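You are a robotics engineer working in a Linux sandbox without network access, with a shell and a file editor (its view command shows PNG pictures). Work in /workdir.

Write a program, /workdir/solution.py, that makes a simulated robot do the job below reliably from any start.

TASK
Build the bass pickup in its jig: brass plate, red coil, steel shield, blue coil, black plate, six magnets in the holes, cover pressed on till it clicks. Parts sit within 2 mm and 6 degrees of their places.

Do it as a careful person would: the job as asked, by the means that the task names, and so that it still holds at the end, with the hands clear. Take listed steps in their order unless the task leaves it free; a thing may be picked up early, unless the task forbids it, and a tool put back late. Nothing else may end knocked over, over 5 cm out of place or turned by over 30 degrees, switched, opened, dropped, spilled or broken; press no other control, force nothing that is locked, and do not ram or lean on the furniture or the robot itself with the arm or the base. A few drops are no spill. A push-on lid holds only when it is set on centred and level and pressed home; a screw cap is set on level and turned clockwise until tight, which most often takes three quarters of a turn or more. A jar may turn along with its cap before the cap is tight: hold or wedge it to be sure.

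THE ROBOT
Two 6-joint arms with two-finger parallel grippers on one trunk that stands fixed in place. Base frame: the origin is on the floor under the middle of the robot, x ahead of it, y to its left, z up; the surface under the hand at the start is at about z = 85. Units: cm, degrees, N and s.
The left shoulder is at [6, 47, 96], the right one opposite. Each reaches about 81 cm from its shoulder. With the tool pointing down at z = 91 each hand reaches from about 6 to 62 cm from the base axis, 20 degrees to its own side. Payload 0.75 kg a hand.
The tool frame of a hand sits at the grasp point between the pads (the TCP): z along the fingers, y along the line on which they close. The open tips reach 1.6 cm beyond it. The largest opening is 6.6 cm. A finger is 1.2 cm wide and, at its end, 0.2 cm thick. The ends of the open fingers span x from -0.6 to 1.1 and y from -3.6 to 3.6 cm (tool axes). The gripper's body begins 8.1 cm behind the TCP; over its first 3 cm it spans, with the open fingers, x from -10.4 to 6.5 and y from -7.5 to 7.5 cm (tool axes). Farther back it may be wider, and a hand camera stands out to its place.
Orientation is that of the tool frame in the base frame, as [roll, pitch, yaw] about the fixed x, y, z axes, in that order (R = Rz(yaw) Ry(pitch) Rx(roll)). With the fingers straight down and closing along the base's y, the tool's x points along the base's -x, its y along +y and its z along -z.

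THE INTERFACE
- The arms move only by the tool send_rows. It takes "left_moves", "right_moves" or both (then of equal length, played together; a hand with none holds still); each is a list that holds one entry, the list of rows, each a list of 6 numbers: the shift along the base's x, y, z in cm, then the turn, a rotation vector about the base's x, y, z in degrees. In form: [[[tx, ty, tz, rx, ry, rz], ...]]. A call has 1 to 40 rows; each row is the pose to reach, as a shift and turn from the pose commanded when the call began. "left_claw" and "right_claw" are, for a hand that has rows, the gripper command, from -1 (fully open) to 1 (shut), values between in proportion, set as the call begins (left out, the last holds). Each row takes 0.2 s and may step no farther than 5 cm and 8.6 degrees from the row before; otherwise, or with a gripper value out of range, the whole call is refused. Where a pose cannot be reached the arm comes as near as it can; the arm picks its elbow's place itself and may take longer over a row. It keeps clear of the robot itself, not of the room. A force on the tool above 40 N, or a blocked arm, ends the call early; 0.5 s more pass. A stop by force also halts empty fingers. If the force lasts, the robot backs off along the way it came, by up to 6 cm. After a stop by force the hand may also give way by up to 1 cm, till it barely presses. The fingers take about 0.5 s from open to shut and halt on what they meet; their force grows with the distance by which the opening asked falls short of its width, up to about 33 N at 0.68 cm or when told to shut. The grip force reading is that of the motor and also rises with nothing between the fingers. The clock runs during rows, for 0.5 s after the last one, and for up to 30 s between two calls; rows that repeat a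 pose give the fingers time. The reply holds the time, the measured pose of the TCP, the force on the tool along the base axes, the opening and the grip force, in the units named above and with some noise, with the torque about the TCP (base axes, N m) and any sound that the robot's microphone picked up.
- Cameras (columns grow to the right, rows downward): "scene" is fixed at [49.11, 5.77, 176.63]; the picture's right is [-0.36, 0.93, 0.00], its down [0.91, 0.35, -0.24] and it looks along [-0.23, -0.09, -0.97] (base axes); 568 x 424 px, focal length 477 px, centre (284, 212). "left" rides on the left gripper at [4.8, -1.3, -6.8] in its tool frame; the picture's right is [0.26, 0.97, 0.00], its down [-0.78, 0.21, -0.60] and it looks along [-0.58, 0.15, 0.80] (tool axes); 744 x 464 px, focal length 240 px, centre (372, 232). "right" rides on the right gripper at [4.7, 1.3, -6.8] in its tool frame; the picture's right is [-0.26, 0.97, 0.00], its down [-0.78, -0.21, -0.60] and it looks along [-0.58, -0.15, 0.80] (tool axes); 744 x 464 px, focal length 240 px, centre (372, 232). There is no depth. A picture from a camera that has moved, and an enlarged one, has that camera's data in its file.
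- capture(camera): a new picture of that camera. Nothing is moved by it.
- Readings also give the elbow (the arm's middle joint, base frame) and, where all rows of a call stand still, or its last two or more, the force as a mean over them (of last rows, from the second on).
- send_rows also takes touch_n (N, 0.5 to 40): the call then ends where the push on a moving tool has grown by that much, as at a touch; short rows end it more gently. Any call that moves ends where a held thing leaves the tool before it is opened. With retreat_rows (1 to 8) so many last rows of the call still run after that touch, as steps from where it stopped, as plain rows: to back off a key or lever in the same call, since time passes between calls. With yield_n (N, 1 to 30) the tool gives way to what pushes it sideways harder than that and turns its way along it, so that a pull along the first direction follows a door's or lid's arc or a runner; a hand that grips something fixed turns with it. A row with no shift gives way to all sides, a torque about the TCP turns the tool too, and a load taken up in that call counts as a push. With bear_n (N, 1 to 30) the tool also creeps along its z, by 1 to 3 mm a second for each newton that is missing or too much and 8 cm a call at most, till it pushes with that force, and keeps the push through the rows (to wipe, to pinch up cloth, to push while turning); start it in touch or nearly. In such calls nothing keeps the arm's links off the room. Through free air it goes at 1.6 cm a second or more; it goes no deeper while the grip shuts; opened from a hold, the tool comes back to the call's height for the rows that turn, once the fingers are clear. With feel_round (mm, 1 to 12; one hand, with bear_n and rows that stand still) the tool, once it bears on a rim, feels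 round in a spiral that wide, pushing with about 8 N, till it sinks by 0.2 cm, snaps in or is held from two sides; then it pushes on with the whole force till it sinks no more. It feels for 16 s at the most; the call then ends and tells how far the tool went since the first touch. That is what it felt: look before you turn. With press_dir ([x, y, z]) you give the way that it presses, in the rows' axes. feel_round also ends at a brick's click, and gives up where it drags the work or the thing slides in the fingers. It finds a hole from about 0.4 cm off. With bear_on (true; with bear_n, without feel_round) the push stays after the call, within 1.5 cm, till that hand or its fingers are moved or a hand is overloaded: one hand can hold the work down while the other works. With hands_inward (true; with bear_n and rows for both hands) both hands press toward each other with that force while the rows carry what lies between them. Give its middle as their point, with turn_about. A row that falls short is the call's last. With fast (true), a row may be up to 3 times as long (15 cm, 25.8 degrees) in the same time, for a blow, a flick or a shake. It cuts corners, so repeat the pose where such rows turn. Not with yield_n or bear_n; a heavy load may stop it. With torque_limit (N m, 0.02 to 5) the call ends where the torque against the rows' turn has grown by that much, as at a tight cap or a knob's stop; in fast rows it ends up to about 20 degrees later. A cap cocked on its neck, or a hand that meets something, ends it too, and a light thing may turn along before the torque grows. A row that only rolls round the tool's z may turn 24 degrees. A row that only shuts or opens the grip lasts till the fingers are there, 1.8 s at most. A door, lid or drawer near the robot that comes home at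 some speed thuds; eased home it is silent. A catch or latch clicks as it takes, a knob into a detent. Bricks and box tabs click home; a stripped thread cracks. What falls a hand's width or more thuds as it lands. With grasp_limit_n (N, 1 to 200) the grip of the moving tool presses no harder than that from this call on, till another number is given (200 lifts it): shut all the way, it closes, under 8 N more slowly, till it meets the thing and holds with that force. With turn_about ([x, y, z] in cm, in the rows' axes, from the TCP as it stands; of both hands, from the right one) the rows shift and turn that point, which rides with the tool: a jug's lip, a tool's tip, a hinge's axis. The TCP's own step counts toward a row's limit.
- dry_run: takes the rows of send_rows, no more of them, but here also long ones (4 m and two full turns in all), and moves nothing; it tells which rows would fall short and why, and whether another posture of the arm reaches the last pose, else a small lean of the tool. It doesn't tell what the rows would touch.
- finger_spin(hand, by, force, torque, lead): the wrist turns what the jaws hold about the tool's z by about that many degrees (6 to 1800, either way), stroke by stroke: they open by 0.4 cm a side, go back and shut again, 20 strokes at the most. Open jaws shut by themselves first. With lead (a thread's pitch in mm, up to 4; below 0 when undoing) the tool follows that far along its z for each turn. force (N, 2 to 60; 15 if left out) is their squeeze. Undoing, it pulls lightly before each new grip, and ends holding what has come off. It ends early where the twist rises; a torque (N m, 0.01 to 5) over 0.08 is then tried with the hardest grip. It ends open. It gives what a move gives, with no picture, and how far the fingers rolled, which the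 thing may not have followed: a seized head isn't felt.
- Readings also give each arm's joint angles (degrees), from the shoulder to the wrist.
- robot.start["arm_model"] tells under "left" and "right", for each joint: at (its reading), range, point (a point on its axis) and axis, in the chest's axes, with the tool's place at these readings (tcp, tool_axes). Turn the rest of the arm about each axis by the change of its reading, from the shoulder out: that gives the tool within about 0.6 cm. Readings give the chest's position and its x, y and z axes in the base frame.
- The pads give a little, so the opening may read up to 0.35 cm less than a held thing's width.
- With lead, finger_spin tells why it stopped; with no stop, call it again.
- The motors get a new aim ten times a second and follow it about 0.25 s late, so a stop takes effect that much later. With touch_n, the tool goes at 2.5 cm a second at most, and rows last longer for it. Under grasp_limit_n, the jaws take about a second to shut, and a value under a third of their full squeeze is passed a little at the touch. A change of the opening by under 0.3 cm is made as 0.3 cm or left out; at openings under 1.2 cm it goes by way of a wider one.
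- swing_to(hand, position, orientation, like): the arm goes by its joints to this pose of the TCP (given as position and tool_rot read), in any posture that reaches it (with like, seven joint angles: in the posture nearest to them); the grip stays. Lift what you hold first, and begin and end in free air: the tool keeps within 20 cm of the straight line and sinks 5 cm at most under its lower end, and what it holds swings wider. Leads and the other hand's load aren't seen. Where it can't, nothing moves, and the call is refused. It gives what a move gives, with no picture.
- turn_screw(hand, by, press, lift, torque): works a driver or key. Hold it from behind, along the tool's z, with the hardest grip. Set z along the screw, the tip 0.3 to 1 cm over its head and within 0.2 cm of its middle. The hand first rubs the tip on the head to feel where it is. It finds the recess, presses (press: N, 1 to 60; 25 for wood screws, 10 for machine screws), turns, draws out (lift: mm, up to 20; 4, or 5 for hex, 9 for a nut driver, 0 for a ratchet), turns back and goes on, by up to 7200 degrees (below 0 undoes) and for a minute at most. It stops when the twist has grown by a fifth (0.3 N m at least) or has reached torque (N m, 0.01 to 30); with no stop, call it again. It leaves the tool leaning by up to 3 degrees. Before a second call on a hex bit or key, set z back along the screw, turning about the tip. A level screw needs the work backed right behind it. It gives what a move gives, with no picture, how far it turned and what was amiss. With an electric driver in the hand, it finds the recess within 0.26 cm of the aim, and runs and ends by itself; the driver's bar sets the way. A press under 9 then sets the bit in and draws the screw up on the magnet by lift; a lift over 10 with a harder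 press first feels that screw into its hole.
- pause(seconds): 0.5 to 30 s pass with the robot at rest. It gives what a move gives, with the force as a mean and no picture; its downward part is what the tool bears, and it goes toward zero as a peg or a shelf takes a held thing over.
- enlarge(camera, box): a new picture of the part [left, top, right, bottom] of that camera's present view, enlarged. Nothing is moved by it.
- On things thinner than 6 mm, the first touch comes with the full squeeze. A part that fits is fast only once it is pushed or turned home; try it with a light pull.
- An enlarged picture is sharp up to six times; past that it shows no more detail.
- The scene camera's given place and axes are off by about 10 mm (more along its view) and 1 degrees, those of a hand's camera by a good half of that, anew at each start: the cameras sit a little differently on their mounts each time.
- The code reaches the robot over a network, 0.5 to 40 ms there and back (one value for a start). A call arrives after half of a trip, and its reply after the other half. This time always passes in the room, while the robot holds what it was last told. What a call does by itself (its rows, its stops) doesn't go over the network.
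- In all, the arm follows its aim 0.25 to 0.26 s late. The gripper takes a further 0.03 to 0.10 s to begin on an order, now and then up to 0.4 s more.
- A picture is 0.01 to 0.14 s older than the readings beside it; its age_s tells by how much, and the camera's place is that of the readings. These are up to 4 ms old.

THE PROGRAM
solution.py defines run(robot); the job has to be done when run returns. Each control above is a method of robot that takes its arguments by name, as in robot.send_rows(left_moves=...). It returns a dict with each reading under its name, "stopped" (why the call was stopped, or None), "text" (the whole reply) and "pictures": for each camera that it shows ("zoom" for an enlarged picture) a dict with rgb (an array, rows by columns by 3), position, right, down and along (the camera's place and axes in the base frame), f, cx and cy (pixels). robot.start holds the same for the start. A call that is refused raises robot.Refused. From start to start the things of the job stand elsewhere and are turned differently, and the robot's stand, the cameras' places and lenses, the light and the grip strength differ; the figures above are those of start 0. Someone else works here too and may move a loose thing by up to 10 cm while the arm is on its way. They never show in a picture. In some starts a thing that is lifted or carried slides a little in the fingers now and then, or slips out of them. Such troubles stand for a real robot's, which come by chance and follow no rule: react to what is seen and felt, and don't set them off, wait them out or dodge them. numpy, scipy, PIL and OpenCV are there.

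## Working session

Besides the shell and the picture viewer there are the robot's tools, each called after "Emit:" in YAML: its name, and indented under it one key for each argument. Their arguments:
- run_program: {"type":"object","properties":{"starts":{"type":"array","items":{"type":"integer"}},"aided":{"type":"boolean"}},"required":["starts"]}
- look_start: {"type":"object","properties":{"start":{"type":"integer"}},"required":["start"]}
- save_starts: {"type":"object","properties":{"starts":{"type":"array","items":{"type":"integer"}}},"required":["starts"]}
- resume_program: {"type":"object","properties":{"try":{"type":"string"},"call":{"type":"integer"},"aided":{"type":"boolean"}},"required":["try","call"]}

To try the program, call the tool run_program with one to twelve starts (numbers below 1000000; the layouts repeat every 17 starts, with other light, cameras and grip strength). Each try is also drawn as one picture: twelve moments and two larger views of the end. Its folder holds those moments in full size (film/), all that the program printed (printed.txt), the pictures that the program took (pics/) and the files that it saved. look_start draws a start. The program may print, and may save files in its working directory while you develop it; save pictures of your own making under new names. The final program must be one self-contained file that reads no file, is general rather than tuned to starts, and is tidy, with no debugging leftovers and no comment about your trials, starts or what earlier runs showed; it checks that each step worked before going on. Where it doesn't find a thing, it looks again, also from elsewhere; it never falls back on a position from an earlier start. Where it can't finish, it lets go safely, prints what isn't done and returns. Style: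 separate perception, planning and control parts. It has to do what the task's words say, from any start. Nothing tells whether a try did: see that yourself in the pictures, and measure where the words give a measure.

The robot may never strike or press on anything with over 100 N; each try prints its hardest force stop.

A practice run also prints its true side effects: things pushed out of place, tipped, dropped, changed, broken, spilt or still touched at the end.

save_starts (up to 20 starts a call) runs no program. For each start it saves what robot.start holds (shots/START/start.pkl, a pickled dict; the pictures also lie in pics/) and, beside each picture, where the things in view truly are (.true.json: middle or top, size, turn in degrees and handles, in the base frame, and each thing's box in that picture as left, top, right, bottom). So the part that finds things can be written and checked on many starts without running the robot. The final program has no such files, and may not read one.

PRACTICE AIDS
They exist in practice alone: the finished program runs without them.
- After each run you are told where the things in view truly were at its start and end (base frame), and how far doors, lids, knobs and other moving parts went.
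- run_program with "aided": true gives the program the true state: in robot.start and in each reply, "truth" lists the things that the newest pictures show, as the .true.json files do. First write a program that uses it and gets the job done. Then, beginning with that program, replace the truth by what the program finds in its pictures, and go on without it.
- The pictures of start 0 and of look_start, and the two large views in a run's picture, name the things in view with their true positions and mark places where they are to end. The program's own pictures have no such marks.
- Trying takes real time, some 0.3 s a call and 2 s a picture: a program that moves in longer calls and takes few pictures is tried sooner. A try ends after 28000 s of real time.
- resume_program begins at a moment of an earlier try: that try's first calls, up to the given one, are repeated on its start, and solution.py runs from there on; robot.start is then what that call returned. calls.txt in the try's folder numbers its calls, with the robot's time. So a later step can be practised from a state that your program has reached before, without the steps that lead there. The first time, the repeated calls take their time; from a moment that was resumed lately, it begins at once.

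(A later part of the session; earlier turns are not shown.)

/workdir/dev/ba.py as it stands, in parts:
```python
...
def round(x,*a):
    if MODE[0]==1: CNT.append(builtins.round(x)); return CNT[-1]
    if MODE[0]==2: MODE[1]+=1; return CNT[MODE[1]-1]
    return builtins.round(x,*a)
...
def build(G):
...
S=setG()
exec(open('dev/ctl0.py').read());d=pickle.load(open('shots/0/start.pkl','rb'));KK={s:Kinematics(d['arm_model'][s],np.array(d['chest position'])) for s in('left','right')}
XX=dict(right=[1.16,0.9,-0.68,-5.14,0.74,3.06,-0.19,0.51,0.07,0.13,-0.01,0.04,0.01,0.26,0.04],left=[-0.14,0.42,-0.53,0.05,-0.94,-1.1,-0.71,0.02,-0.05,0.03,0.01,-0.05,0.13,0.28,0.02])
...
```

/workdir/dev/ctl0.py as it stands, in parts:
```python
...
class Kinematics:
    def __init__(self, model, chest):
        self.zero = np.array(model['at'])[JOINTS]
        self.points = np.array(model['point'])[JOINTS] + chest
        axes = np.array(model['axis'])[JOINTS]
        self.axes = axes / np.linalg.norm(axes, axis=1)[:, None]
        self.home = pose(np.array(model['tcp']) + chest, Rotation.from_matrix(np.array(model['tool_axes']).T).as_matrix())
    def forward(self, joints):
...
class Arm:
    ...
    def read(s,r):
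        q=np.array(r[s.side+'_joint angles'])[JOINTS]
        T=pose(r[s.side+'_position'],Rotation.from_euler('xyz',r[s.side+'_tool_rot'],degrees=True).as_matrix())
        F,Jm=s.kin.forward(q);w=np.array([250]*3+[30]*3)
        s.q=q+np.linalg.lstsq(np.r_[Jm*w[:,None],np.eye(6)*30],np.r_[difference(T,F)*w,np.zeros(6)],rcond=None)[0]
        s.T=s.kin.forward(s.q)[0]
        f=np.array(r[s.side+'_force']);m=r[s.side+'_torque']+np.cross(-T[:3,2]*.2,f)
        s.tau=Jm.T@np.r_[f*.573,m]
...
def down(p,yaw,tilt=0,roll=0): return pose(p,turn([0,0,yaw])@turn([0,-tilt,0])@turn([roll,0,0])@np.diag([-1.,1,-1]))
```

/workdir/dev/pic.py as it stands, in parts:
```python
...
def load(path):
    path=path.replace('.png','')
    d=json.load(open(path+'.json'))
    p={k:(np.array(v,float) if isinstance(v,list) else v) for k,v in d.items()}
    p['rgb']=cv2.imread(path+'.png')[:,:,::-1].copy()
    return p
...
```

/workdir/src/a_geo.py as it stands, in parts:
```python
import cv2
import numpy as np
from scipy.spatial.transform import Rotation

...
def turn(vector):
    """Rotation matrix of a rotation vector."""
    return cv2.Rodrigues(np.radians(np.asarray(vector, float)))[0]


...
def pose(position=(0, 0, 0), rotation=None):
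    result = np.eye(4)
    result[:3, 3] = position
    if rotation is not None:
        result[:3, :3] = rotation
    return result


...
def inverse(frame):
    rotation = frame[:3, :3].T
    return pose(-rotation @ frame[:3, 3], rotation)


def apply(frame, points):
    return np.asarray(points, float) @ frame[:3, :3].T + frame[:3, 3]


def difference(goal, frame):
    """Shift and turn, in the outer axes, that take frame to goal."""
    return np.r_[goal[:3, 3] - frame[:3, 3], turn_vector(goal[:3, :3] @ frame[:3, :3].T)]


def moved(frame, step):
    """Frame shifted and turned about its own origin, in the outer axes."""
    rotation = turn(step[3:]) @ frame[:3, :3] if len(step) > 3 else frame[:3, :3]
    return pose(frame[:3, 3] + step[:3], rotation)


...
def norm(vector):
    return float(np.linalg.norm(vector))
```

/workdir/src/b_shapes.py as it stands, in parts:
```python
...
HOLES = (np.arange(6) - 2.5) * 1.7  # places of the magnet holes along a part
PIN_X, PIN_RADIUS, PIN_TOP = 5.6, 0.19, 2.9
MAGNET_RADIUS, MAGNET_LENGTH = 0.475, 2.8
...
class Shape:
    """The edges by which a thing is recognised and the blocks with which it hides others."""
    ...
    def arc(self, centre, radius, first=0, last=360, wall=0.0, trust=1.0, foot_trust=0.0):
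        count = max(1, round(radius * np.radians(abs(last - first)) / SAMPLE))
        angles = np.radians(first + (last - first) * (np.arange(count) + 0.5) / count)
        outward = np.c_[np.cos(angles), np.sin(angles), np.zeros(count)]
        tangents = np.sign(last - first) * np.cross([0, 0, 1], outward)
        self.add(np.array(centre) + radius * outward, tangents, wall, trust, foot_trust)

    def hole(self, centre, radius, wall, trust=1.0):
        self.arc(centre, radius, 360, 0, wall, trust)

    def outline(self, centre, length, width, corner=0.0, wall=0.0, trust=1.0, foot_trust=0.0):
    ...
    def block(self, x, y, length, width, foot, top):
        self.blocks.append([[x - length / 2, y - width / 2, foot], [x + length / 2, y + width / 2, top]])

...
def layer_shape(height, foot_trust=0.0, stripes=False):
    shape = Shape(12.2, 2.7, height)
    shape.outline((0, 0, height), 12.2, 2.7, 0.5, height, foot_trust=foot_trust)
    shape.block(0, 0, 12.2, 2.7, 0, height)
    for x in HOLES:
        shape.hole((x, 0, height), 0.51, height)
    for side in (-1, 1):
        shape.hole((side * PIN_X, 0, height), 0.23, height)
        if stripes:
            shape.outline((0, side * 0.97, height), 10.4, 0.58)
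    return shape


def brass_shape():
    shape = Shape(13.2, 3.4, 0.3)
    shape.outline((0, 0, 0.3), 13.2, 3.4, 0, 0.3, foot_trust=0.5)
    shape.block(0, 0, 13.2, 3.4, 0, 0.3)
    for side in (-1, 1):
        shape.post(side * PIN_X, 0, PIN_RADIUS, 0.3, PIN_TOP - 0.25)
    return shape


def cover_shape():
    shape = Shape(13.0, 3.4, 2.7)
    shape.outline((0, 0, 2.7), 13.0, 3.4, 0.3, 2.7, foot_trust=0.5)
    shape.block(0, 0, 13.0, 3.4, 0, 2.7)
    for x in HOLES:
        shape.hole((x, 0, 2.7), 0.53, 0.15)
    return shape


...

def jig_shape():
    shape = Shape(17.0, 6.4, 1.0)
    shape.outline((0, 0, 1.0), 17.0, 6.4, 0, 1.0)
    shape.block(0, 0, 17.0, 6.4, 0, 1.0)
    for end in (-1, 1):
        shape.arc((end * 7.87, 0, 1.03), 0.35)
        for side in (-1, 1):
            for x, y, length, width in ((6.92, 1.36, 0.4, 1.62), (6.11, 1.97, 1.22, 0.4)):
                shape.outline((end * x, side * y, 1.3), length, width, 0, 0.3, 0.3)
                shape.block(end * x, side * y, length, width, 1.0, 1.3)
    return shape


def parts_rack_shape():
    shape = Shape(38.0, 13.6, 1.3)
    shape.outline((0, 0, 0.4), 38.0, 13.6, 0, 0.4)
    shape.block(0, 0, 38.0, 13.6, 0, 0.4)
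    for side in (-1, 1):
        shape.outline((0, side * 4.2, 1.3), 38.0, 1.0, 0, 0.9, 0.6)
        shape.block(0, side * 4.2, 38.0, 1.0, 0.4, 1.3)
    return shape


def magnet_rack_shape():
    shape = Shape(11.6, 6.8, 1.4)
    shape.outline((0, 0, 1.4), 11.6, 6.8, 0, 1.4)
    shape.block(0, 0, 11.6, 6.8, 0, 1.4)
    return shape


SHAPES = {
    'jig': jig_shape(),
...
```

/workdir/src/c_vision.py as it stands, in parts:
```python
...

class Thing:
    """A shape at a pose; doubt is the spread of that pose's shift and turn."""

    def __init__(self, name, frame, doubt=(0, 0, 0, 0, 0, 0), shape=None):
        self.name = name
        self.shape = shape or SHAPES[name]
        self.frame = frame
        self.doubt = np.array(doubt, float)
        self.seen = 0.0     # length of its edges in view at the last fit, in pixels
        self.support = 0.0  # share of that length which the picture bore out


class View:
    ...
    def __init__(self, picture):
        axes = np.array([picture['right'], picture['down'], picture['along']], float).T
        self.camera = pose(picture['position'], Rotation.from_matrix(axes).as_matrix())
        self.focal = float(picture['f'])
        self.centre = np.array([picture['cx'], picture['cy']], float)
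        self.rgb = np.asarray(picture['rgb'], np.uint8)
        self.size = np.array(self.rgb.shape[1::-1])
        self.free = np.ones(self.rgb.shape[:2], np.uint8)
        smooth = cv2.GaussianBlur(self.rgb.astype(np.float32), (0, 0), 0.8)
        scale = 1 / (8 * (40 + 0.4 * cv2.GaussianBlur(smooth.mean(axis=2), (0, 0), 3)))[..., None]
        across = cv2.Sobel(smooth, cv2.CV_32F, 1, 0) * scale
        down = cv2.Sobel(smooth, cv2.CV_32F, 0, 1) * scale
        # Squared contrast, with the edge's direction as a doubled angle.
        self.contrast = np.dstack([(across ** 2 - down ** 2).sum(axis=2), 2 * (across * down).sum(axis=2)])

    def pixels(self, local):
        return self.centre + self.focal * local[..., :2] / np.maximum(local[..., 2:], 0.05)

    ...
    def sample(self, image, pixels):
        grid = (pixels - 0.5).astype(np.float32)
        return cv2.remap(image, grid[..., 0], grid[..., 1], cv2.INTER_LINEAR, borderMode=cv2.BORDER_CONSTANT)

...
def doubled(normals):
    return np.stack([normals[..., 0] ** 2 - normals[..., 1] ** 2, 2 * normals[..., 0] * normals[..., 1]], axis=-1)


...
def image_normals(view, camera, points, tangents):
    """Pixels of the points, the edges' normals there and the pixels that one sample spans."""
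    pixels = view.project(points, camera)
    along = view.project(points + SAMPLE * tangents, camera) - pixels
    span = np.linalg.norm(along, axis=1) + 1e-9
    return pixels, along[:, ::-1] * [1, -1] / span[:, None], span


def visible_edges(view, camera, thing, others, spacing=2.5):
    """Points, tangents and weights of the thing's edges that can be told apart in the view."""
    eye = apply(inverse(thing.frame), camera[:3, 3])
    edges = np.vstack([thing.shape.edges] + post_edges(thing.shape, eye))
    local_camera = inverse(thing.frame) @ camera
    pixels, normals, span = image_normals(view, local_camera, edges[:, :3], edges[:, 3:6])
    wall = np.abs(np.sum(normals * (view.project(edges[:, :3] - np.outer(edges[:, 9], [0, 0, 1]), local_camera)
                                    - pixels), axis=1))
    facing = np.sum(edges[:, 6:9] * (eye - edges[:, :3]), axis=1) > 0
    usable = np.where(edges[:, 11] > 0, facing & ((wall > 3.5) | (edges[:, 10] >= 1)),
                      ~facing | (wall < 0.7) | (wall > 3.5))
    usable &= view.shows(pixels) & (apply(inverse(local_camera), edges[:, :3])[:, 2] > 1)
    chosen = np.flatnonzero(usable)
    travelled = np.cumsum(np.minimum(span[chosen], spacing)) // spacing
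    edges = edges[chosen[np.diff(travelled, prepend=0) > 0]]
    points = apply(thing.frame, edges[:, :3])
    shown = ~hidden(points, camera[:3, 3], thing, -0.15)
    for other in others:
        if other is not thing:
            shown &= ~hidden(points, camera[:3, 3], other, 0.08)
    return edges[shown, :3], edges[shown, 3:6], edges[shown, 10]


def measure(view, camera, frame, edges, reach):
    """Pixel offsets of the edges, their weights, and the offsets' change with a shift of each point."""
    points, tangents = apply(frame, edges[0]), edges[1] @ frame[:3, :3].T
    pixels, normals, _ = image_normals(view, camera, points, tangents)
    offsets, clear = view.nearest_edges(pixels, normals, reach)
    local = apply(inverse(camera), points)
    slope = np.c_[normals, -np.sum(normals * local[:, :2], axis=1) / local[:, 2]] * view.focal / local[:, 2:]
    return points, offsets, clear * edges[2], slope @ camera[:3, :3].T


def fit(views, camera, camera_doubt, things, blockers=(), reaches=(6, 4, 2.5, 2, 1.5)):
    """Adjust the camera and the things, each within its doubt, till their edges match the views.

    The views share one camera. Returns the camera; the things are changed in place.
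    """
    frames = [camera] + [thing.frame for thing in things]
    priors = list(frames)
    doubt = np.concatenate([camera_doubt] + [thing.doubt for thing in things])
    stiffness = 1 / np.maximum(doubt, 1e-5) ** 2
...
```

View /workdir/dev/a.png

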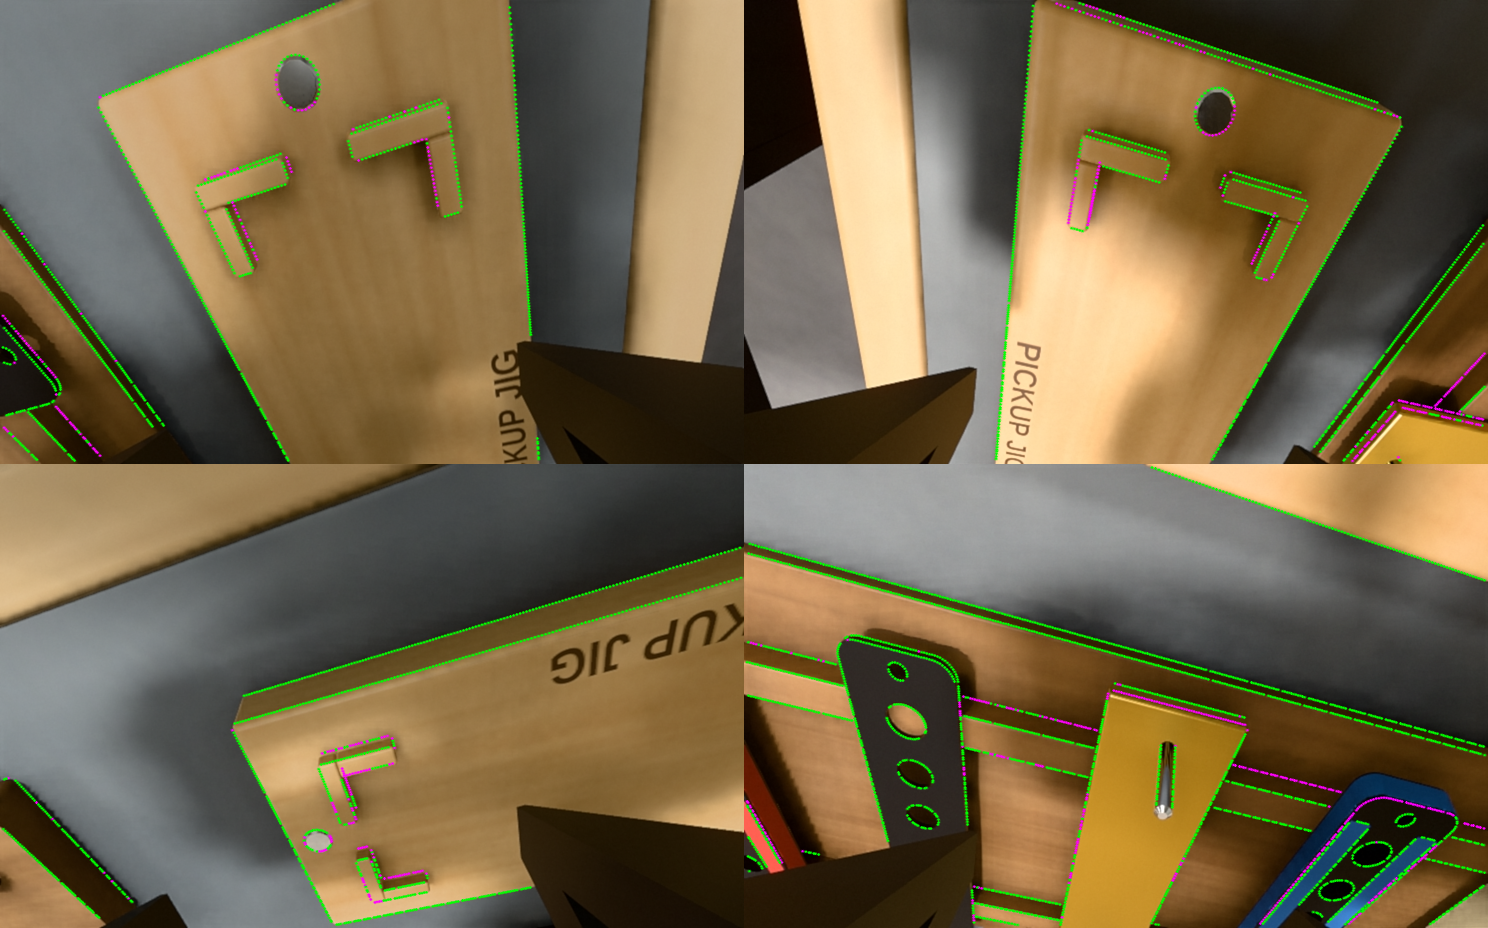

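```bash
cd /workdir && python - <<'E'
s=open('src/b_shapes.py').read()
s=s.replace("""PIN_X, PIN_RADIUS, PIN_TOP = 5.6, 0.19, 2.9""","""PIN_X, PIN_RADIUS, PIN_TOP = 5.6, 0.18, 2.9
JIG_TOP, FENCE, RAIL_TOP = 1.4, 0.44, 1.3""")
s=s.replace("shape.outline((0, 0, height), 12.2, 2.7, 0.5, height, foot_trust=foot_trust)","shape.outline((0, 0, height), 12.19, 2.69, 0.53, height, foot_trust=foot_trust)")
s=s.replace("shape.hole((x, 0, height), 0.51, height)","shape.hole((x, 0, height), 0.492, height)").replace("0, height), 0.23, height)","0, height), 0.215, height)")
s=s.replace("10.4, 0.58)","10.41, 0.58)")
s=s.replace("shape.outline((0, 0, 0.3), 13.2, 3.4, 0, 0.3, foot_trust=0.5)","shape.outline((0, 0, 0.28), 13.14, 3.4, 0, 0.26, foot_trust=1.0)")
s=s.replace("13.0, 3.4, 0.3, 2.7, foot_trust=0.5)","13.03, 3.4, 0.32, 2.7, foot_trust=0.5)").replace("2.7), 0.53, 0.15)","2.7), 0.517, 0.15)")
a=s.index("def jig_shape");b=s.index("SHAPES = {")
s=s[:a]+'''def jig_shape():
    shape = Shape(17.0, 6.4, JIG_TOP)
    shape.outline((0, 0, JIG_TOP - 0.02), 17.0, 6.38, 0.12, JIG_TOP - 0.15, foot_trust=0.2)
    shape.block(0, 0, 17.0, 6.4, 0, JIG_TOP)
    for end in (-1, 1):
        shape.arc((end * 7.82, 0, JIG_TOP + 0.04), 0.333)
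        for side in (-1, 1):
            for x, y, length, width in ((6.845, 1.34, 0.37, 1.57), (6.06, 1.94, 1.19, 0.37)):
                shape.outline((end * x, side * y, JIG_TOP + FENCE - 0.02), length, width, 0, FENCE, 0.3)
                shape.block(end * x, side * y, length, width, JIG_TOP, JIG_TOP + FENCE - 0.02)
    return shape


def parts_rack_shape():
    shape = Shape(38.0, 13.6, RAIL_TOP)
    shape.outline((0, 0, 0.51), 37.9, 13.57, 0, 0.4)
    shape.block(0, 0, 37.9, 13.6, 0, 0.5)
    for side in (-1, 1):
        shape.outline((0, side * 4.185, RAIL_TOP), 37.9, 0.98, 0, 0.8, 0.6)
        shape.block(0, side * 4.185, 37.9, 0.98, 0.5, RAIL_TOP)
    return shape


def magnet_rack_shape():
    shape = Shape(11.6, 6.8, 1.4)
    shape.outline((0, 0, 1.4), 11.6, 6.8, 0, 1.3)
    shape.block(0, 0, 11.6, 6.8, 0, 1.4)
    return shape


'''+s[b:]
open('src/b_shapes.py','w').write(s)

s=open('src/c_vision.py').read()
a=s.index("def fit(views")
s=s[:a]+'''def motion_slopes(points, slope, centre):
    """Change of each pixel offset with a shift of the points and their turn about the centre."""
    return np.c_[slope, np.radians(np.cross(points - centre, slope))]


def spread(doubt):
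    return np.diag(np.maximum(doubt, 1e-4) ** 2)


@dataclass
class Fit:
    """A camera and things as a picture shows them. The score is the length of edge borne out."""
    camera: np.ndarray
    covariance: np.ndarray
    things: list

    @property
    def score(self):
        return sum(thing.seen * thing.support for thing in self.things)

    @property
    def support(self):
        return self.score / max(1.0, sum(thing.seen for thing in self.things))


def fit(views, camera, covariance, things, blockers=(), reaches=(4, 3, 2, 1.5), start=None):
    """Adjust a camera and copies of the things, within their doubts, till the edges match the views.

    The views share the camera. Start is a first guess for the camera and each thing.
    """
    priors = [camera] + [thing.frame for thing in things]
    frames = list(start or priors)
    things = [copy.copy(thing) for thing in things]
    stiffness = block_diag(np.linalg.inv(covariance), *(np.linalg.inv(spread(thing.doubt)) for thing in things))
    for index, reach in enumerate(reaches):
        for thing, frame in zip(things, frames[1:]):
            thing.frame, thing.seen, thing.support = frame, 0.0, 0.0
        if index in (0, len(reaches) - 2):
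            sights = [(number, view, visible_edges(view, frames[0], thing, things + list(blockers)))
                      for number, thing in enumerate(things) for view in views]
            sights = [sight for sight in sights if len(sight[2][0])]
        if not sights:
            return Fit(camera, covariance, things)
        measured = []
        for number, view, edges in sights:
            points, offsets, weights, slope = measure(view, frames[0], frames[number + 1], edges, reach)
            rows = np.zeros((len(points), len(stiffness)))
            rows[:, :6] = -motion_slopes(points, slope, frames[0][:3, 3])
            rows[:, 6 * number + 6:6 * number + 12] = motion_slopes(points, slope, frames[number + 1][:3, 3])
            measured.append((rows, offsets, weights, edges[2], np.full(len(points), number)))
        rows, offsets, weights, trust, owners = map(np.concatenate, zip(*measured))
        pull = stiffness @ np.concatenate([difference(prior, frame) for prior, frame in zip(priors, frames)])
        step = np.zeros(len(stiffness))
        for width in (0.7, 0.45, 0.3):
            robust = weights / (1 + ((offsets - rows @ step) / (width * reach)) ** 2) ** 2 / EDGE_NOISE ** 2
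            information = rows.T @ (rows * robust[:, None]) + stiffness
            step = np.linalg.solve(information, rows.T @ (robust * offsets) + pull)
        frames = [moved(frame, part) for frame, part in zip(frames, step.reshape(-1, 6))]
    agreed = weights * (np.abs(offsets - rows @ step) < 1.0)
    posterior = np.linalg.inv(information)
    for number, thing in enumerate(things):
        thing.frame = frames[number + 1]
        thing.seen = SPACING * trust[owners == number].sum()
        thing.support = SPACING * agreed[owners == number].sum() / max(thing.seen, SPACING)
        thing.doubt = np.sqrt(np.diag(posterior))[6 * number + 6:6 * number + 12]
    return Fit(frames[0], posterior[:6, :6], things)


def motions_about(centre, steps):
    motions = np.tile(np.eye(4), (len(steps), 1, 1))
    motions[:, :3, :3] = Rotation.from_rotvec(steps[:, 3:], degrees=True).as_matrix()
    motions[:, :3, 3] = centre + steps[:, :3] - motions[:, :3, :3] @ centre
    return motions


def lattice(counts):
    """All integer vectors within the ellipsoid of these half axes."""
    axes = [np.arange(-int(count), int(count) + 1) for count in counts]
    grid = np.stack(np.meshgrid(*axes, indexing='ij'), axis=-1).reshape(-1, len(counts))
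    return grid[np.sum((grid / np.maximum(counts, 1e-9)) ** 2, axis=1) <= 1.2]


def likely_motions(view, camera, things, blockers, centre, covariance, count=3):
    """The rigid motions of all the things together, about the centre, that best match the view.

    The motions that the covariance allows are tried coarsely on blurred edges, the best ever more finely.
    """
    sights = [(thing, visible_edges(view, camera, thing, list(things) + list(blockers))) for thing in things]
    points = np.vstack([apply(thing.frame, edges[0]) for thing, edges in sights])
    tangents = np.vstack([edges[1] @ thing.frame[:3, :3].T for thing, edges in sights])
    trust = np.concatenate([edges[2] for _, edges in sights])
    if len(points) < 10:
        return []
    points, tangents, trust = (part[::1 + len(points) // 260] for part in (points, tangents, trust))
    normals = image_normals(view, camera, points, tangents)[1]
    directions = doubled(normals) * trust[:, None]
    root = np.linalg.cholesky(covariance)
    slopes = motion_slopes(points, pixel_slopes(view, camera, points, normals), centre) @ root
    _, pixel_spread, axes = np.linalg.svd(slopes / np.sqrt(len(points)), full_matrices=False)
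    pixel_spread += 1e-6
    per_pixel = axes @ root.T / pixel_spread[:, None]
    pitch = 2.0
    while np.prod(2 * np.floor(3 * pixel_spread / pitch) + 1) > 250000:
        pitch *= 1.15
    trials = lattice(3 * pixel_spread / pitch) * pitch
    while True:
        field, scores = view.field(0.6 * pitch), []
        for batch in np.array_split(trials, 1 + len(trials) // 2000):
            local = inverse(camera) @ motions_about(centre, batch @ per_pixel)
            landing = view.pixels(points @ local[:, :3, :3].transpose(0, 2, 1) + local[:, None, :3, 3])
            scores.append(np.einsum('mnk,nk->m', view.sample(field, landing), directions))
        scores = np.concatenate(scores) * np.exp(-0.01 * np.sum((trials / pixel_spread) ** 2, axis=1))
        best = []
        while len(best) < (count if pitch <= 2 else 10 * count) and scores.max() > -np.inf:
            best.append(trials[np.argmax(scores)])
            scores[np.linalg.norm(trials - best[-1], axis=1) < 1.5 * pitch] = -np.inf
        if pitch <= 2:
            return list(motions_about(centre, np.array(best) @ per_pixel))
        pitch = max(2.0, pitch / 1.8)
        trials = np.vstack(np.array(best)[:, None] + lattice(1.6 * (3 * pixel_spread > pitch)) * pitch)


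def place_camera(views, camera, covariance, things, blockers=()):
    """The best fit of a camera whose pose may be far off."""
    motions = likely_motions(views[-1], camera, things, blockers, camera[:3, 3], covariance)
    starts = [[inverse(motion) @ camera] + [thing.frame for thing in things] for motion in motions] + [None]
    return max((fit(views, camera, covariance, things, blockers, start=start) for start in starts),
               key=lambda result: result.support)


def place_thing(view, camera, thing, blockers=()):
    """The best fit of a thing whose pose may be far off, seen by a camera whose pose is known."""
    motions = likely_motions(view, camera, [thing], blockers, thing.frame[:3, 3], spread(thing.doubt))
    starts = [[camera, motion @ thing.frame] for motion in motions] + [None]
    return max((fit([view], camera, spread(np.zeros(6)), [thing], blockers, start=start) for start in starts),
               key=lambda result: result.support).things[0]
'''
s=s.replace('''    local = apply(inverse(camera), points)
    slope = np.c_[normals, -np.sum(normals * local[:, :2], axis=1) / local[:, 2]] * view.focal / local[:, 2:]
    return points, offsets, clear * edges[2], slope @ camera[:3, :3].T
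''','''    return points, offsets, clear * edges[2], pixel_slopes(view, camera, points, normals)
''')
s=s.replace('''def measure(view''','''def pixel_slopes(view, camera, points, normals):
    """How far each point's pixel goes along its normal when the point is shifted."""
    local = apply(inverse(camera), points)
    slope = np.c_[normals, -np.sum(normals * local[:, :2], axis=1) / local[:, 2]] * view.focal / local[:, 2:]
    return slope @ camera[:3, :3].T


def measure(view''')
s=s.replace("others, spacing=2.5):","others):").replace("np.minimum(span[chosen], spacing)) // spacing","np.minimum(span[chosen], SPACING)) // SPACING")
s=s.replace('''class Thing:''','''SPACING = 2.5     # pixels between the places at which an edge is measured
EDGE_NOISE = 1.5  # pixels; generous, since neighbouring measurements err alike


class Thing:''')
open('src/c_vision.py','w').write(s)
s=open('src/a_geo.py').read()
s=s.replace("import cv2\nimport numpy as np\n","import copy\nfrom dataclasses import dataclass\n\nimport cv2\nimport numpy as np\nfrom scipy.linalg import block_diag\n")
open('src/a_geo.py','w').write(s)
E
cat > src/g_arm.py <<'E'


# ======================================================================================
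# Control: one arm with soft, sticking joints and readings that are somewhat off.
# ======================================================================================

JOINTS = [0, 1, 3, 4, 5, 6]
# How far a joint's aim has to lead it before it slides, toward lower and toward higher angles.
PLAY = np.array([[-0.14, -1.65, -0.42, -0.08, -0.1, -0.12], [0.14, 1.05, 0.42, 0.08, 0.1, 0.12]])
WRIST = np.array([0, 0, -20.0])  # in the tool frame
FULL_OPENING = 6.6


class Trouble(Exception):
    """A step did not work out."""


class Kinematics:
    def __init__(self, model, chest):
        self.zero = np.array(model['at'])[JOINTS]
        self.range = np.array(model['range'])[JOINTS]
        self.points = apply(chest, model['point'])[JOINTS]
        axes = np.array(model['axis'])[JOINTS] @ chest[:3, :3].T
        self.axes = axes / np.linalg.norm(axes, axis=1)[:, None]
        self.home = chest @ pose(model['tcp'], Rotation.from_matrix(np.array(model['tool_axes']).T).as_matrix())
        self.shoulder = self.points[1]

    def forward(self, joints):
        """The tool's pose, and its shift and turn for one degree of each joint."""
        frame, axes, points = np.eye(4), [], []
        for axis, point, angle in zip(self.axes, self.points, joints - self.zero):
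            axes.append(frame[:3, :3] @ axis)
            points.append(apply(frame, point))
            rotation = turn(axis * angle)
            frame = frame @ pose(point - rotation @ point, rotation)
        frame = frame @ self.home
        return frame, np.c_[np.radians(np.cross(axes, frame[:3, 3] - np.array(points))), axes].T

    def solve(self, goal, joints):
        """The joint angles near the given ones that bring the tool to the goal, or None."""
        joints = np.array(joints, float)
        for _ in range(60):
            frame, jacobian = self.forward(joints)
            error = difference(goal, frame)
            if norm(error) < 1e-3:
                return joints if np.all((joints > self.range[:, 0]) & (joints < self.range[:, 1])) else None
            step = np.linalg.solve(jacobian.T @ jacobian + 1e-6 * np.eye(6), jacobian.T @ error)
            joints += step / max(1, np.abs(step).max() / 15)
        return None


class Calibration:
    """Kalman filter for how the true tool pose differs from the one that is read.

    Its state holds an offset for each joint, a fixed shift, and a shift and turn that hold only nearby.
    """

    NEARBY = np.array([0.12, 0.12, 0.1, 0.5, 0.5, 0.4])

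    def __init__(self, kinematics):
        self.kinematics = kinematics
        self.state = np.zeros(15)
        self.covariance = spread(np.r_[1.0, 0.6, 0.8, 3.0, 3.0, 3.0, 1.5, 1.5, 0.6, self.NEARBY])

    def tool(self, joints):
        frame, jacobian = self.kinematics.forward(joints + self.state[:6])
        return moved(frame, self.state[9:] + np.r_[self.state[6:9], 0, 0, 0]), jacobian

    def joints(self, tool, near):
        goal = moved(tool, -self.state[9:] - np.r_[self.state[6:9], 0, 0, 0])
        joints = self.kinematics.solve(goal, near + self.state[:6])
        return None if joints is None else joints - self.state[:6]

    def travelled(self, joint_change):
        keep = np.r_[np.ones(9), np.full(6, np.exp(-norm(joint_change) / 60))]
        self.state *= keep
        self.covariance = self.covariance * np.outer(keep, keep)
        self.covariance[9:, 9:] += spread(self.NEARBY) * (1 - keep[-1] ** 2)

    def camera(self, joints, mount):
        """The pose expected of a camera on the tool, its covariance, and its change with the state."""
        tool, jacobian = self.tool(joints)
        camera = tool @ mount
        lever = np.eye(6)
        lever[:3, 3:] = np.radians(np.cross(np.eye(3), camera[:3, 3] - tool[:3, 3])).T
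        slopes = lever @ np.c_[jacobian, np.eye(6)[:, :3], np.eye(6)]
        return camera, slopes @ self.covariance @ slopes.T + spread(np.repeat([0.01, 0.05], 3)), slopes

    def learn(self, joints, mount, result):
        camera, covariance, slopes = self.camera(joints, mount)
        gain = self.covariance @ slopes.T @ np.linalg.inv(covariance)
        for _ in range(2):
            self.state += gain @ difference(result.camera, camera)
            camera = self.tool(joints)[0] @ mount
        self.covariance -= gain @ (covariance - result.covariance) @ gain.T


class Arm:
    """Moves the true tool, making up for the play of the joints."""

    def __init__(self, robot, side):
        self.robot, self.side = robot, side
        chest = pose(robot.start['chest position'], np.array(robot.start['chest axes']).T)
        self.kinematics = Kinematics(robot.start['arm_model'][side], chest)
        self.calibration = Calibration(self.kinematics)
        self.read(robot.start)
        self.aim = self.joints.copy()  # the joint angles of the commanded pose
        self.lead = np.zeros(6)        # where each aim lies within its joint's play
        self.heard = ''

    @property
    def tool(self):
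        return self.calibration.tool(self.joints)[0]

    def reading(self, name):
        return self.reply[f'{self.side}_{name}']

    def read(self, reply):
        """Take in a reply; the finely read tool pose refines the joint angles."""
        self.reply = reply
        joints = np.array(self.reading('joint angles'))[JOINTS]
        frame, jacobian = self.kinematics.forward(joints)
        rotation = Rotation.from_euler('xyz', self.reading('tool_rot'), degrees=True).as_matrix()
        weights = np.repeat([8.0, 1.0], 3)
        error = weights * difference(pose(self.reading('position'), rotation), frame)
        weighted = weights[:, None] * jacobian
        self.joints = joints + np.linalg.solve(weighted.T @ weighted + np.eye(6), weighted.T @ error)
        self.opening = self.reading('opening')

    def send(self, aims, opening=None, **options):
        """Run through the aims, given as joint angles; tells whether the call ran to its end."""
        before, origin = self.joints, self.kinematics.forward(self.aim)[0]
        rows = [difference(self.kinematics.forward(aim)[0], origin).tolist() for aim in aims]
        options[f'{self.side}_moves'] = [rows]
        if opening is not None:
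            options[f'{self.side}_claw'] = float(np.clip(1 - 2 * opening / FULL_OPENING, -1, 1))
        self.read(self.robot.send_rows(**options))
        self.heard += self.reply['text']
        self.calibration.travelled(self.joints - before)
        if self.reply['stopped'] or 'out of reach' in self.reply['text']:
            self.aim = self.joints + np.clip(self.aim - before - self.lead, -1.5, 1.5)
            self.lead = np.zeros(6)
            return False
        self.lead = np.clip(self.lead + aims[-1] - self.aim - (self.joints - before), *PLAY)
        self.aim = aims[-1]
        return True

    def grip(self, opening, rows=3, **options):
        return self.send([self.aim] * rows, opening, **options)

    def path(self, goals, pace):
        """Joint angles along straight lines through the goals, drawn in where they are out of reach."""
        path, start = [self.joints], self.tool
        for goal in goals:
            change = difference(goal, start)
            count = int(np.ceil(max(norm(change[:3]) / pace, norm(change[3:]) / 6.5, 1e-6)))
            for share in np.arange(1, count + 1) / count:
                frame = moved(start, change * share)
                inward = self.kinematics.shoulder - apply(frame, WRIST)
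                excess = max(0.0, 1 - FARTHEST / norm(inward))
                joints = self.calibration.joints(moved(frame, excess * inward * [1, 1, 0]), path[-1])
                if joints is None:
                    raise Trouble(f'the {self.side} hand cannot get there')
                path.append(joints)
            start = goal
        return path

    def move(self, *goals, opening=None, pace=3.0):
        """Go through the goals, arriving within a millimetre or two once the arm's sag there is known."""
        path, aims = self.path(goals, pace), []
        sag, lead = self.aim - self.joints - self.lead, self.lead
        for here, there in zip(path, path[1:]):
            change = there - here
            wanted = np.where(np.abs(change) > 0.04, np.where(change > 0, PLAY[1], PLAY[0]), lead)
            if abs(wanted[1] - lead[1]) > 0.5:
                aims.append(here + sag + np.r_[lead[0], wanted[1], lead[2:]])
            lead = wanted
            aims.append(there + sag + lead)
        resting = lead * [1, 0, 1, 1, 1, 1]  # a shoulder left under strain would creep on
        aims += [aims[-1], path[-1] + sag + resting]
        for first in range(0, len(aims), 40):
            if not self.send(aims[first:first + 40], opening):
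                return False
        self.lead = np.where(np.abs(path[-1] - path[0]) > 0.3, resting, self.lead)
        return True

    def slide(self, point, goal, pace=0.5):
        """Bring a point of the tool to the goal by shifts alone, which the arm follows more finely than turns."""
        joints, aim, lead, aims = self.joints, self.aim, self.lead, []
        start = apply(self.tool, point)
        count = int(np.ceil(norm(goal - start) / pace + 1e-6))
        for share in np.arange(1, count + 1) / count:
            tool, jacobian = self.calibration.tool(joints)
            response = jacobian[:3] + np.radians(np.cross(jacobian[3:].T, tool[:3, :3] @ point)).T
            wanted = start + share * (goal - start) - apply(tool, point)
            commanded, jacobian = self.kinematics.forward(aim)
            per_shift = np.linalg.inv(jacobian)[:, :3]
            shift = wanted.copy()
            for _ in range(80):
                strained = lead + per_shift @ shift
                shift += 0.4 * (wanted - response @ (strained - np.clip(strained, *PLAY)))
            after = self.kinematics.solve(moved(commanded, shift), aim)
            if after is None:
                raise Trouble(f'the {self.side} hand cannot get there')
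            strained = lead + after - aim
            aim, lead = after, np.clip(strained, *PLAY)
            joints = joints + strained - lead
            aims.append(aim)
        return self.send(aims + [aim])
E
cat > src/f_plan.py <<'E'


# ======================================================================================
# Planning: how to hold each thing so that one arm can both take it and set it down.
# ======================================================================================

COMFORTABLE, FARTHEST = 56.3, 58.8  # distances of the wrist from the shoulder


def pointing_down(position, yaw=0.0, tilt=0.0):
    """A tool pose with the fingers down, their tips swung by the tilt toward the yaw's direction."""
    return pose(position, turn([0, 0, yaw]) @ turn([0, -tilt, 0]) @ np.diag([-1.0, 1, -1]))
E
python - <<'E'
import pickle,numpy as np
for i in range(17):
    p=pickle.load(open(f'/workdir/shots/{i}/start.pkl','rb'));s=p['pictures']['scene'];print(i,np.round(s['position'],1),np.round(s['along'],2),round(s['f']),p['left_position'],p['right_position'],p['chest position'])
E
```

```text
0 [ 49.1   5.8 176.6] [-0.23 -0.09 -0.97] 477 [27.9, 7.99, 106.34] [26.47, -11.78, 111.48] [0.0, 0.02, 96.0]
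1 [ 46.8  -9.4 179.7] [-0.21  0.06 -0.98] 531 [28.89, 3.19, 106.3] [42.95, -32.8, 106.5] [-0.01, 0.01, 95.99]
2 [ 81.2  46.  188.1] [-0.46 -0.4  -0.79] 582 [27.39, 9.58, 106.39] [26.66, -11.39, 106.42] [-0.02, 0.01, 96.0]
3 [ 31.8  10.  178.8] [-0.05 -0.11 -0.99] 580 [31.82, 15.65, 106.41] [27.17, -10.27, 110.98] [-0.01, 0.0, 96.0]
4 [ 55.2  15.3 175.4] [-0.29 -0.2  -0.93] 444 [27.99, 7.65, 108.55] [28.56, -21.01, 115.34] [0.02, 0.01, 96.01]
5 [ 16.6 -19.7 177.2] [ 0.1   0.24 -0.97] 582 [27.77, 8.3, 106.34] [32.93, -25.82, 110.7] [0.0, 0.01, 96.0]
6 [ 59.   -5.5 173.5] [-0.37  0.   -0.93] 517 [28.47, 5.79, 106.33] [34.8, -23.21, 108.83] [-0.0, 0.0, 95.98]
7 [  7.8   9.7 178.5] [ 0.2  -0.07 -0.98] 582 [36.85, 26.5, 106.45] [28.57, -4.9, 106.31] [0.01, 0.0, 95.99]
8 [ 39.5   4.3 179.7] [-0.13 -0.04 -0.99] 504 [36.08, 21.21, 106.46] [27.09, -10.39, 106.47] [0.02, -0.0, 96.01]
9 [ 53.3  23.7 173.6] [-0.26 -0.26 -0.93] 474 [26.29, 12.34, 109.52] [28.08, -7.36, 110.45] [-0.02, 0.01, 96.01]
10 [ 56.8 -20.  174.8] [-0.26  0.19 -0.95] 466 [28.22, 6.94, 110.02] [29.44, -19.74, 113.32] [-0.02, -0.0, 96.0]
11 [ 55.    6.8 174.4] [-0.38 -0.02 -0.92] 522 [26.51, 11.75, 109.24] [27.68, -8.55, 109.11] [-0.01, -0.0, 96.01]
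12 [ 49.5   9.6 175.4] [-0.3  -0.11 -0.95] 464 [26.3, 12.38, 110.31] [26.78, -11.08, 106.42] [-0.0, 0.0, 95.99]
13 [ 54.9 -13.6 177.1] [-0.29  0.13 -0.95] 484 [27.89, 8.07, 106.35] [40.46, -30.85, 106.52] [-0.01, 0.02, 95.99]
14 [ 41.5  -2.2 179.3] [-0.09  0.03 -1.  ] 522 [27.03, 10.51, 106.42] [26.84, -10.99, 106.48] [0.0, 0.01, 96.0]
15 [ 53.8  15.9 173.3] [-0.34 -0.16 -0.93] 448 [30.79, 17.6, 112.74] [26.93, -10.78, 106.4] [0.0, 0.0, 96.0]
16 [ 55.6  10.4 175.3] [-0.29 -0.16 -0.94] 488 [28.06, 7.39, 106.36] [26.91, -10.85, 106.44] [0.0, 0.01, 96.0]
```

```bash
cd /workdir && cat > dev/build.sh <<'E'
#!/bin/bash
# usage: dev/build.sh [extra files appended]
cd /workdir; cat src/*.py "$@" > solution.py; python -m py_compile solution.py && wc -l solution.py
E
chmod +x dev/build.sh; cat > dev/exp9.py <<'E'
import pickle
def run(robot):
    np.set_printoptions(precision=2,suppress=True,linewidth=200,sign=' ',floatmode='fixed')
    L, R = Arm(robot,'left'), Arm(robot,'right')
    L.move(pointing_down([27,42,106]));R.move(pointing_down([27,-42,106]))
    rng=np.random.default_rng(1)
    def mv(a,g,tag):
        a.move(g);print('move',tag,difference(a.tool,g),a.lead,a.reading('force'))
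    def sl(a,g,tag):
        P=np.array([0,0,1.6]);p0=apply(a.tool,P);T0=a.tool;a.slide(P,g);print('  slide',tag,g-p0,'err',apply(a.tool,P)-g,'rot',difference(a.tool,T0)[3:],a.lead[:3],a.reading('force'),a.reply.get(a.side+'_mean force'))
    for a,p,yaw,tilt in ((R,[34,2,95],90,25),(R,[46,-8,95],0,22),(R,[34,-16,95],45,0),(L,[34,6,95],-90,0),(L,[46,5,95],0,15)):
        if a is L and R.tool[1,3]>-30:R.move(pointing_down([27,-42,106]))
        p=np.array(p,float)
        mv(a,pointing_down(p+[0,0,4],yaw,tilt),'far')
        mv(a,pointing_down(p+[0,0,1.5],yaw,tilt),'down')
        mv(a,pointing_down(p+[.2,-.2,1.],yaw+1,tilt+1),'small')
        mv(a,pointing_down(p+[0,0,1.],yaw,tilt),'small')
        g=apply(a.tool,[0,0,1.6])
        for k in range(3):
            h=g+rng.normal(0,.12,3)
            for _ in range(2):sl(a,h,'lat')
        sl(a,h-[0,0,.7],'enter');sl(a,h-[0,0,2.7],'down');sl(a,h-[0,0,2.9],'down');sl(a,h-[0,0,.9],'up')
        mv(a,pointing_down(p+[0,0,5],yaw,tilt),'up')
E
dev/build.sh dev/exp9.py
```

```text
777 solution.py
```

Emit:
run_program:
  starts: [3]

```text
start 3: the program ran to its end; ended at 113 s after 78 calls; force stops 0; side effects: none; picture: runs/009_start3/film.png
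truly, at the start (base frame, cm): brass plate middle [47.4, 5.8, 87.7], turned 1.0 degrees; red coil middle [47.6, -7.0, 86.8], turned 1.0 degrees; steel shield middle [47.6, -13.2, 86.4], turned 1.0 degrees; blue coil middle [47.4, 12.2, 86.8], turned 1.0 degrees; black plate middle [47.5, -0.8, 86.4], turned 1.0 degrees; pole magnet middle [32.2, -9.9, 86.9], turned -81.0 degrees; pole magnet middle [32.8, -13.8, 86.9], turned -81.0 degrees; pole magnet middle [33.4, -17.8, 86.9], turned -81.0 degrees; pole magnet middle [36.0, -9.3, 86.9], turned -81.0 degrees; pole magnet middle [36.6, -13.3, 86.9], turned -81.0 degrees; pole magnet middle [37.2, -17.2, 86.9], turned -81.0 degrees; pickup cover middle [47.3, 18.8, 87.6], turned 1.0 degrees; magnet rack middle [34.7, -13.6, 85.7], turned -81.0 degrees; pickup parts rack middle [47.5, 2.6, 85.6], turned -89.0 degrees; sanding block middle [63.0, 4.0, 86.5], turned -10.0 degrees; felt buffing block middle [63.0, -8.0, 86.5], turned -78.0 degrees
truly, at the end (base frame, cm): brass plate middle [47.4, 5.8, 87.7], turned 1.0 degrees; red coil middle [47.6, -7.0, 86.8], turned 1.0 degrees; steel shield middle [47.6, -13.2, 86.4], turned 1.0 degrees; blue coil middle [47.4, 12.2, 86.8], turned 1.0 degrees; black plate middle [47.5, -0.8, 86.4], turned 1.0 degrees; pole magnet middle [32.2, -9.9, 86.9], turned -81.0 degrees; pole magnet middle [32.8, -13.8, 86.9], turned -81.0 degrees; pole magnet middle [33.4, -17.8, 86.9], turned -81.0 degrees; pole magnet middle [36.0, -9.3, 86.9], turned -81.0 degrees; pole magnet middle [36.6, -13.3, 86.9], turned -81.0 degrees; pole magnet middle [37.2, -17.2, 86.9], turned -81.0 degrees; pickup cover middle [47.3, 18.8, 87.6], turned 1.0 degrees; pickup parts rack middle [47.5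, 2.6, 85.6], turned -89.0 degrees; sanding block middle [63.0, 4.0, 86.5], turned -10.0 degrees; felt buffing block middle [63.0, -8.0, 86.5], turned -78.0 degrees; magnet rack middle [34.7, -13.6, 85.7], turned -81.0 degrees
-7.8] None
  slide lat [-0.12  0.10 -0.35] err [ 0.12 -0.10  0.35] rot [ 0.00  0.00 -0.00] [ 0.14 -0.39  0.42] [7.0, -8.7, 4.8] None
  slide enter [-0.12  0.10 -1.05] err [-0.07  0.05 -0.07] rot [ 0.22  0.20  0.02] [ 0.12 -0.50  0.21] [10.0, -13.4, 5.2] None
  slide down [ 0.07 -0.05 -1.93] err [-0.08  0.07 -0.11] rot [-0.65 -0.46  0.01] [-0.14  0.32  0.16] [4.3, -8.6, 5.9] None
  slide down [ 0.08 -0.07 -0.09] err [-0.05  0.05 -0.28] rot [ 0.19  0.16  0.01] [-0.14  0.80 -0.42] [-9.3, 11.9, 0.8] None
  slide up [ 0.05 -0.05  2.28] err [ 0.03 -0.02 -0.12] rot [ 0.58  0.40 -0.04] [-0.13 -0.18 -0.42] [-10.2, 12.5, -6.5] None
move up [ 0.05 -0.17  0.38 -0.19 -0.32  0.22] [ 0.14 -0.00 -0.42  0.08  0.10  0.12] [-12.0, 18.3, -9.0]
move far [ 0.06  0.04 -0.14 -0.00 -1.63 -0.49] [-0.14  0.00 -0.42 -0.08  0.10  0.12] [-16.8, 22.2, -10.6]
move down [-0.09 -0.09 -0.84  0.64  0.69 -0.04] [-0.14  0.00  0.42  0.08 -0.10  0.12] [8.9, -11.2, 2.9]
move small [ 0.00  0.12  0.31 -0.19 -0.09  0.03] [ 0.14 -0.00  0.42 -0.08 -0.10  0.12] [12.4, -14.5, 6.4]
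move small [-0.10  0.04 -0.37  0.19  0.12  0.13] [-0.14  0.07  0.42  0.08  0.10 -0.12] [8.2, -10.5, 2.2]
  slide lat [-0.06 -0.20  0.02] err [ 0.02 -0.00  0.25] rot [-0.24 -0.18 -0.14] [ 0.14  1.05 -0.42] [-18.2, 23.8, -7.9] None
  slide lat [-0.02  0.00 -0.25] err [-0.01 -0.04  0.25] rot [-0.03 -0.02  0.07] [ 0.10  0.36  0.42] [2.5, -2.3, 2.7] None
  slide lat [ 0.09  0.09 -0.35] err [-0.06 -0.11  0.08] rot [-0.05 -0.05 -0.06] [-0.14  0.25  0.42] [8.7, -12.7, 6.7] None
  slide lat [ 0.06  0.11 -0.08] err [-0.01  0.03 -0.09] rot [ 0.18  0.10  0.12] [-0.14  0.13  0.25] [9.1, -12.3, 6.3] None
  slide lat [-0.01  0.00  0.16] err [ 0.09 -0.08  0.03] rot [-0.21 -0.19  0.03] [ 0.14  0.70 -0.35] [-20.8, 25.8, -5.7] None
  slide lat [-0.09  0.08 -0.03] err [ 0.01  0.01 -0.09] rot [ 0.26  0.19 -0.01] [ 0.14 -0.37  0.21] [12.4, -13.6, 3.7] None
  slide enter [-0.01 -0.01 -0.61] err [-0.13  0.16 -0.15] rot [ 0.40  0.39 -0.03] [ 0.14 -0.34  0.10] [15.6, -17.2, 5.6] None
  slide down [ 0.13 -0.16 -1.85] err [-0.04  0.04  0.10] rot [-0.42 -0.38 -0.27] [-0.14  0.09  0.42] [9.0, -12.3, 5.6] None
  slide down [ 0.04 -0.04 -0.30] err [ 0.00  0.02 -0.02] rot [-0.16 -0.07 -0.03] [-0.11  0.31  0.37] [8.1, -10.8, 5.8] None
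  slide up [-0.00 -0.02  2.02] err [ 0.14 -0.03 -0.03] rot [-0.09 -0.15  0.62] [ 0.14  0.68 -0.36] [-19.5, 23.9, -6.0] None
move up [-0.24  0.37  0.11 -0.17  0.09  0.09] [-0.03 -0.00 -0.42  0.08  0.10 -0.12] [-15.7, 18.1, -11.0]
```

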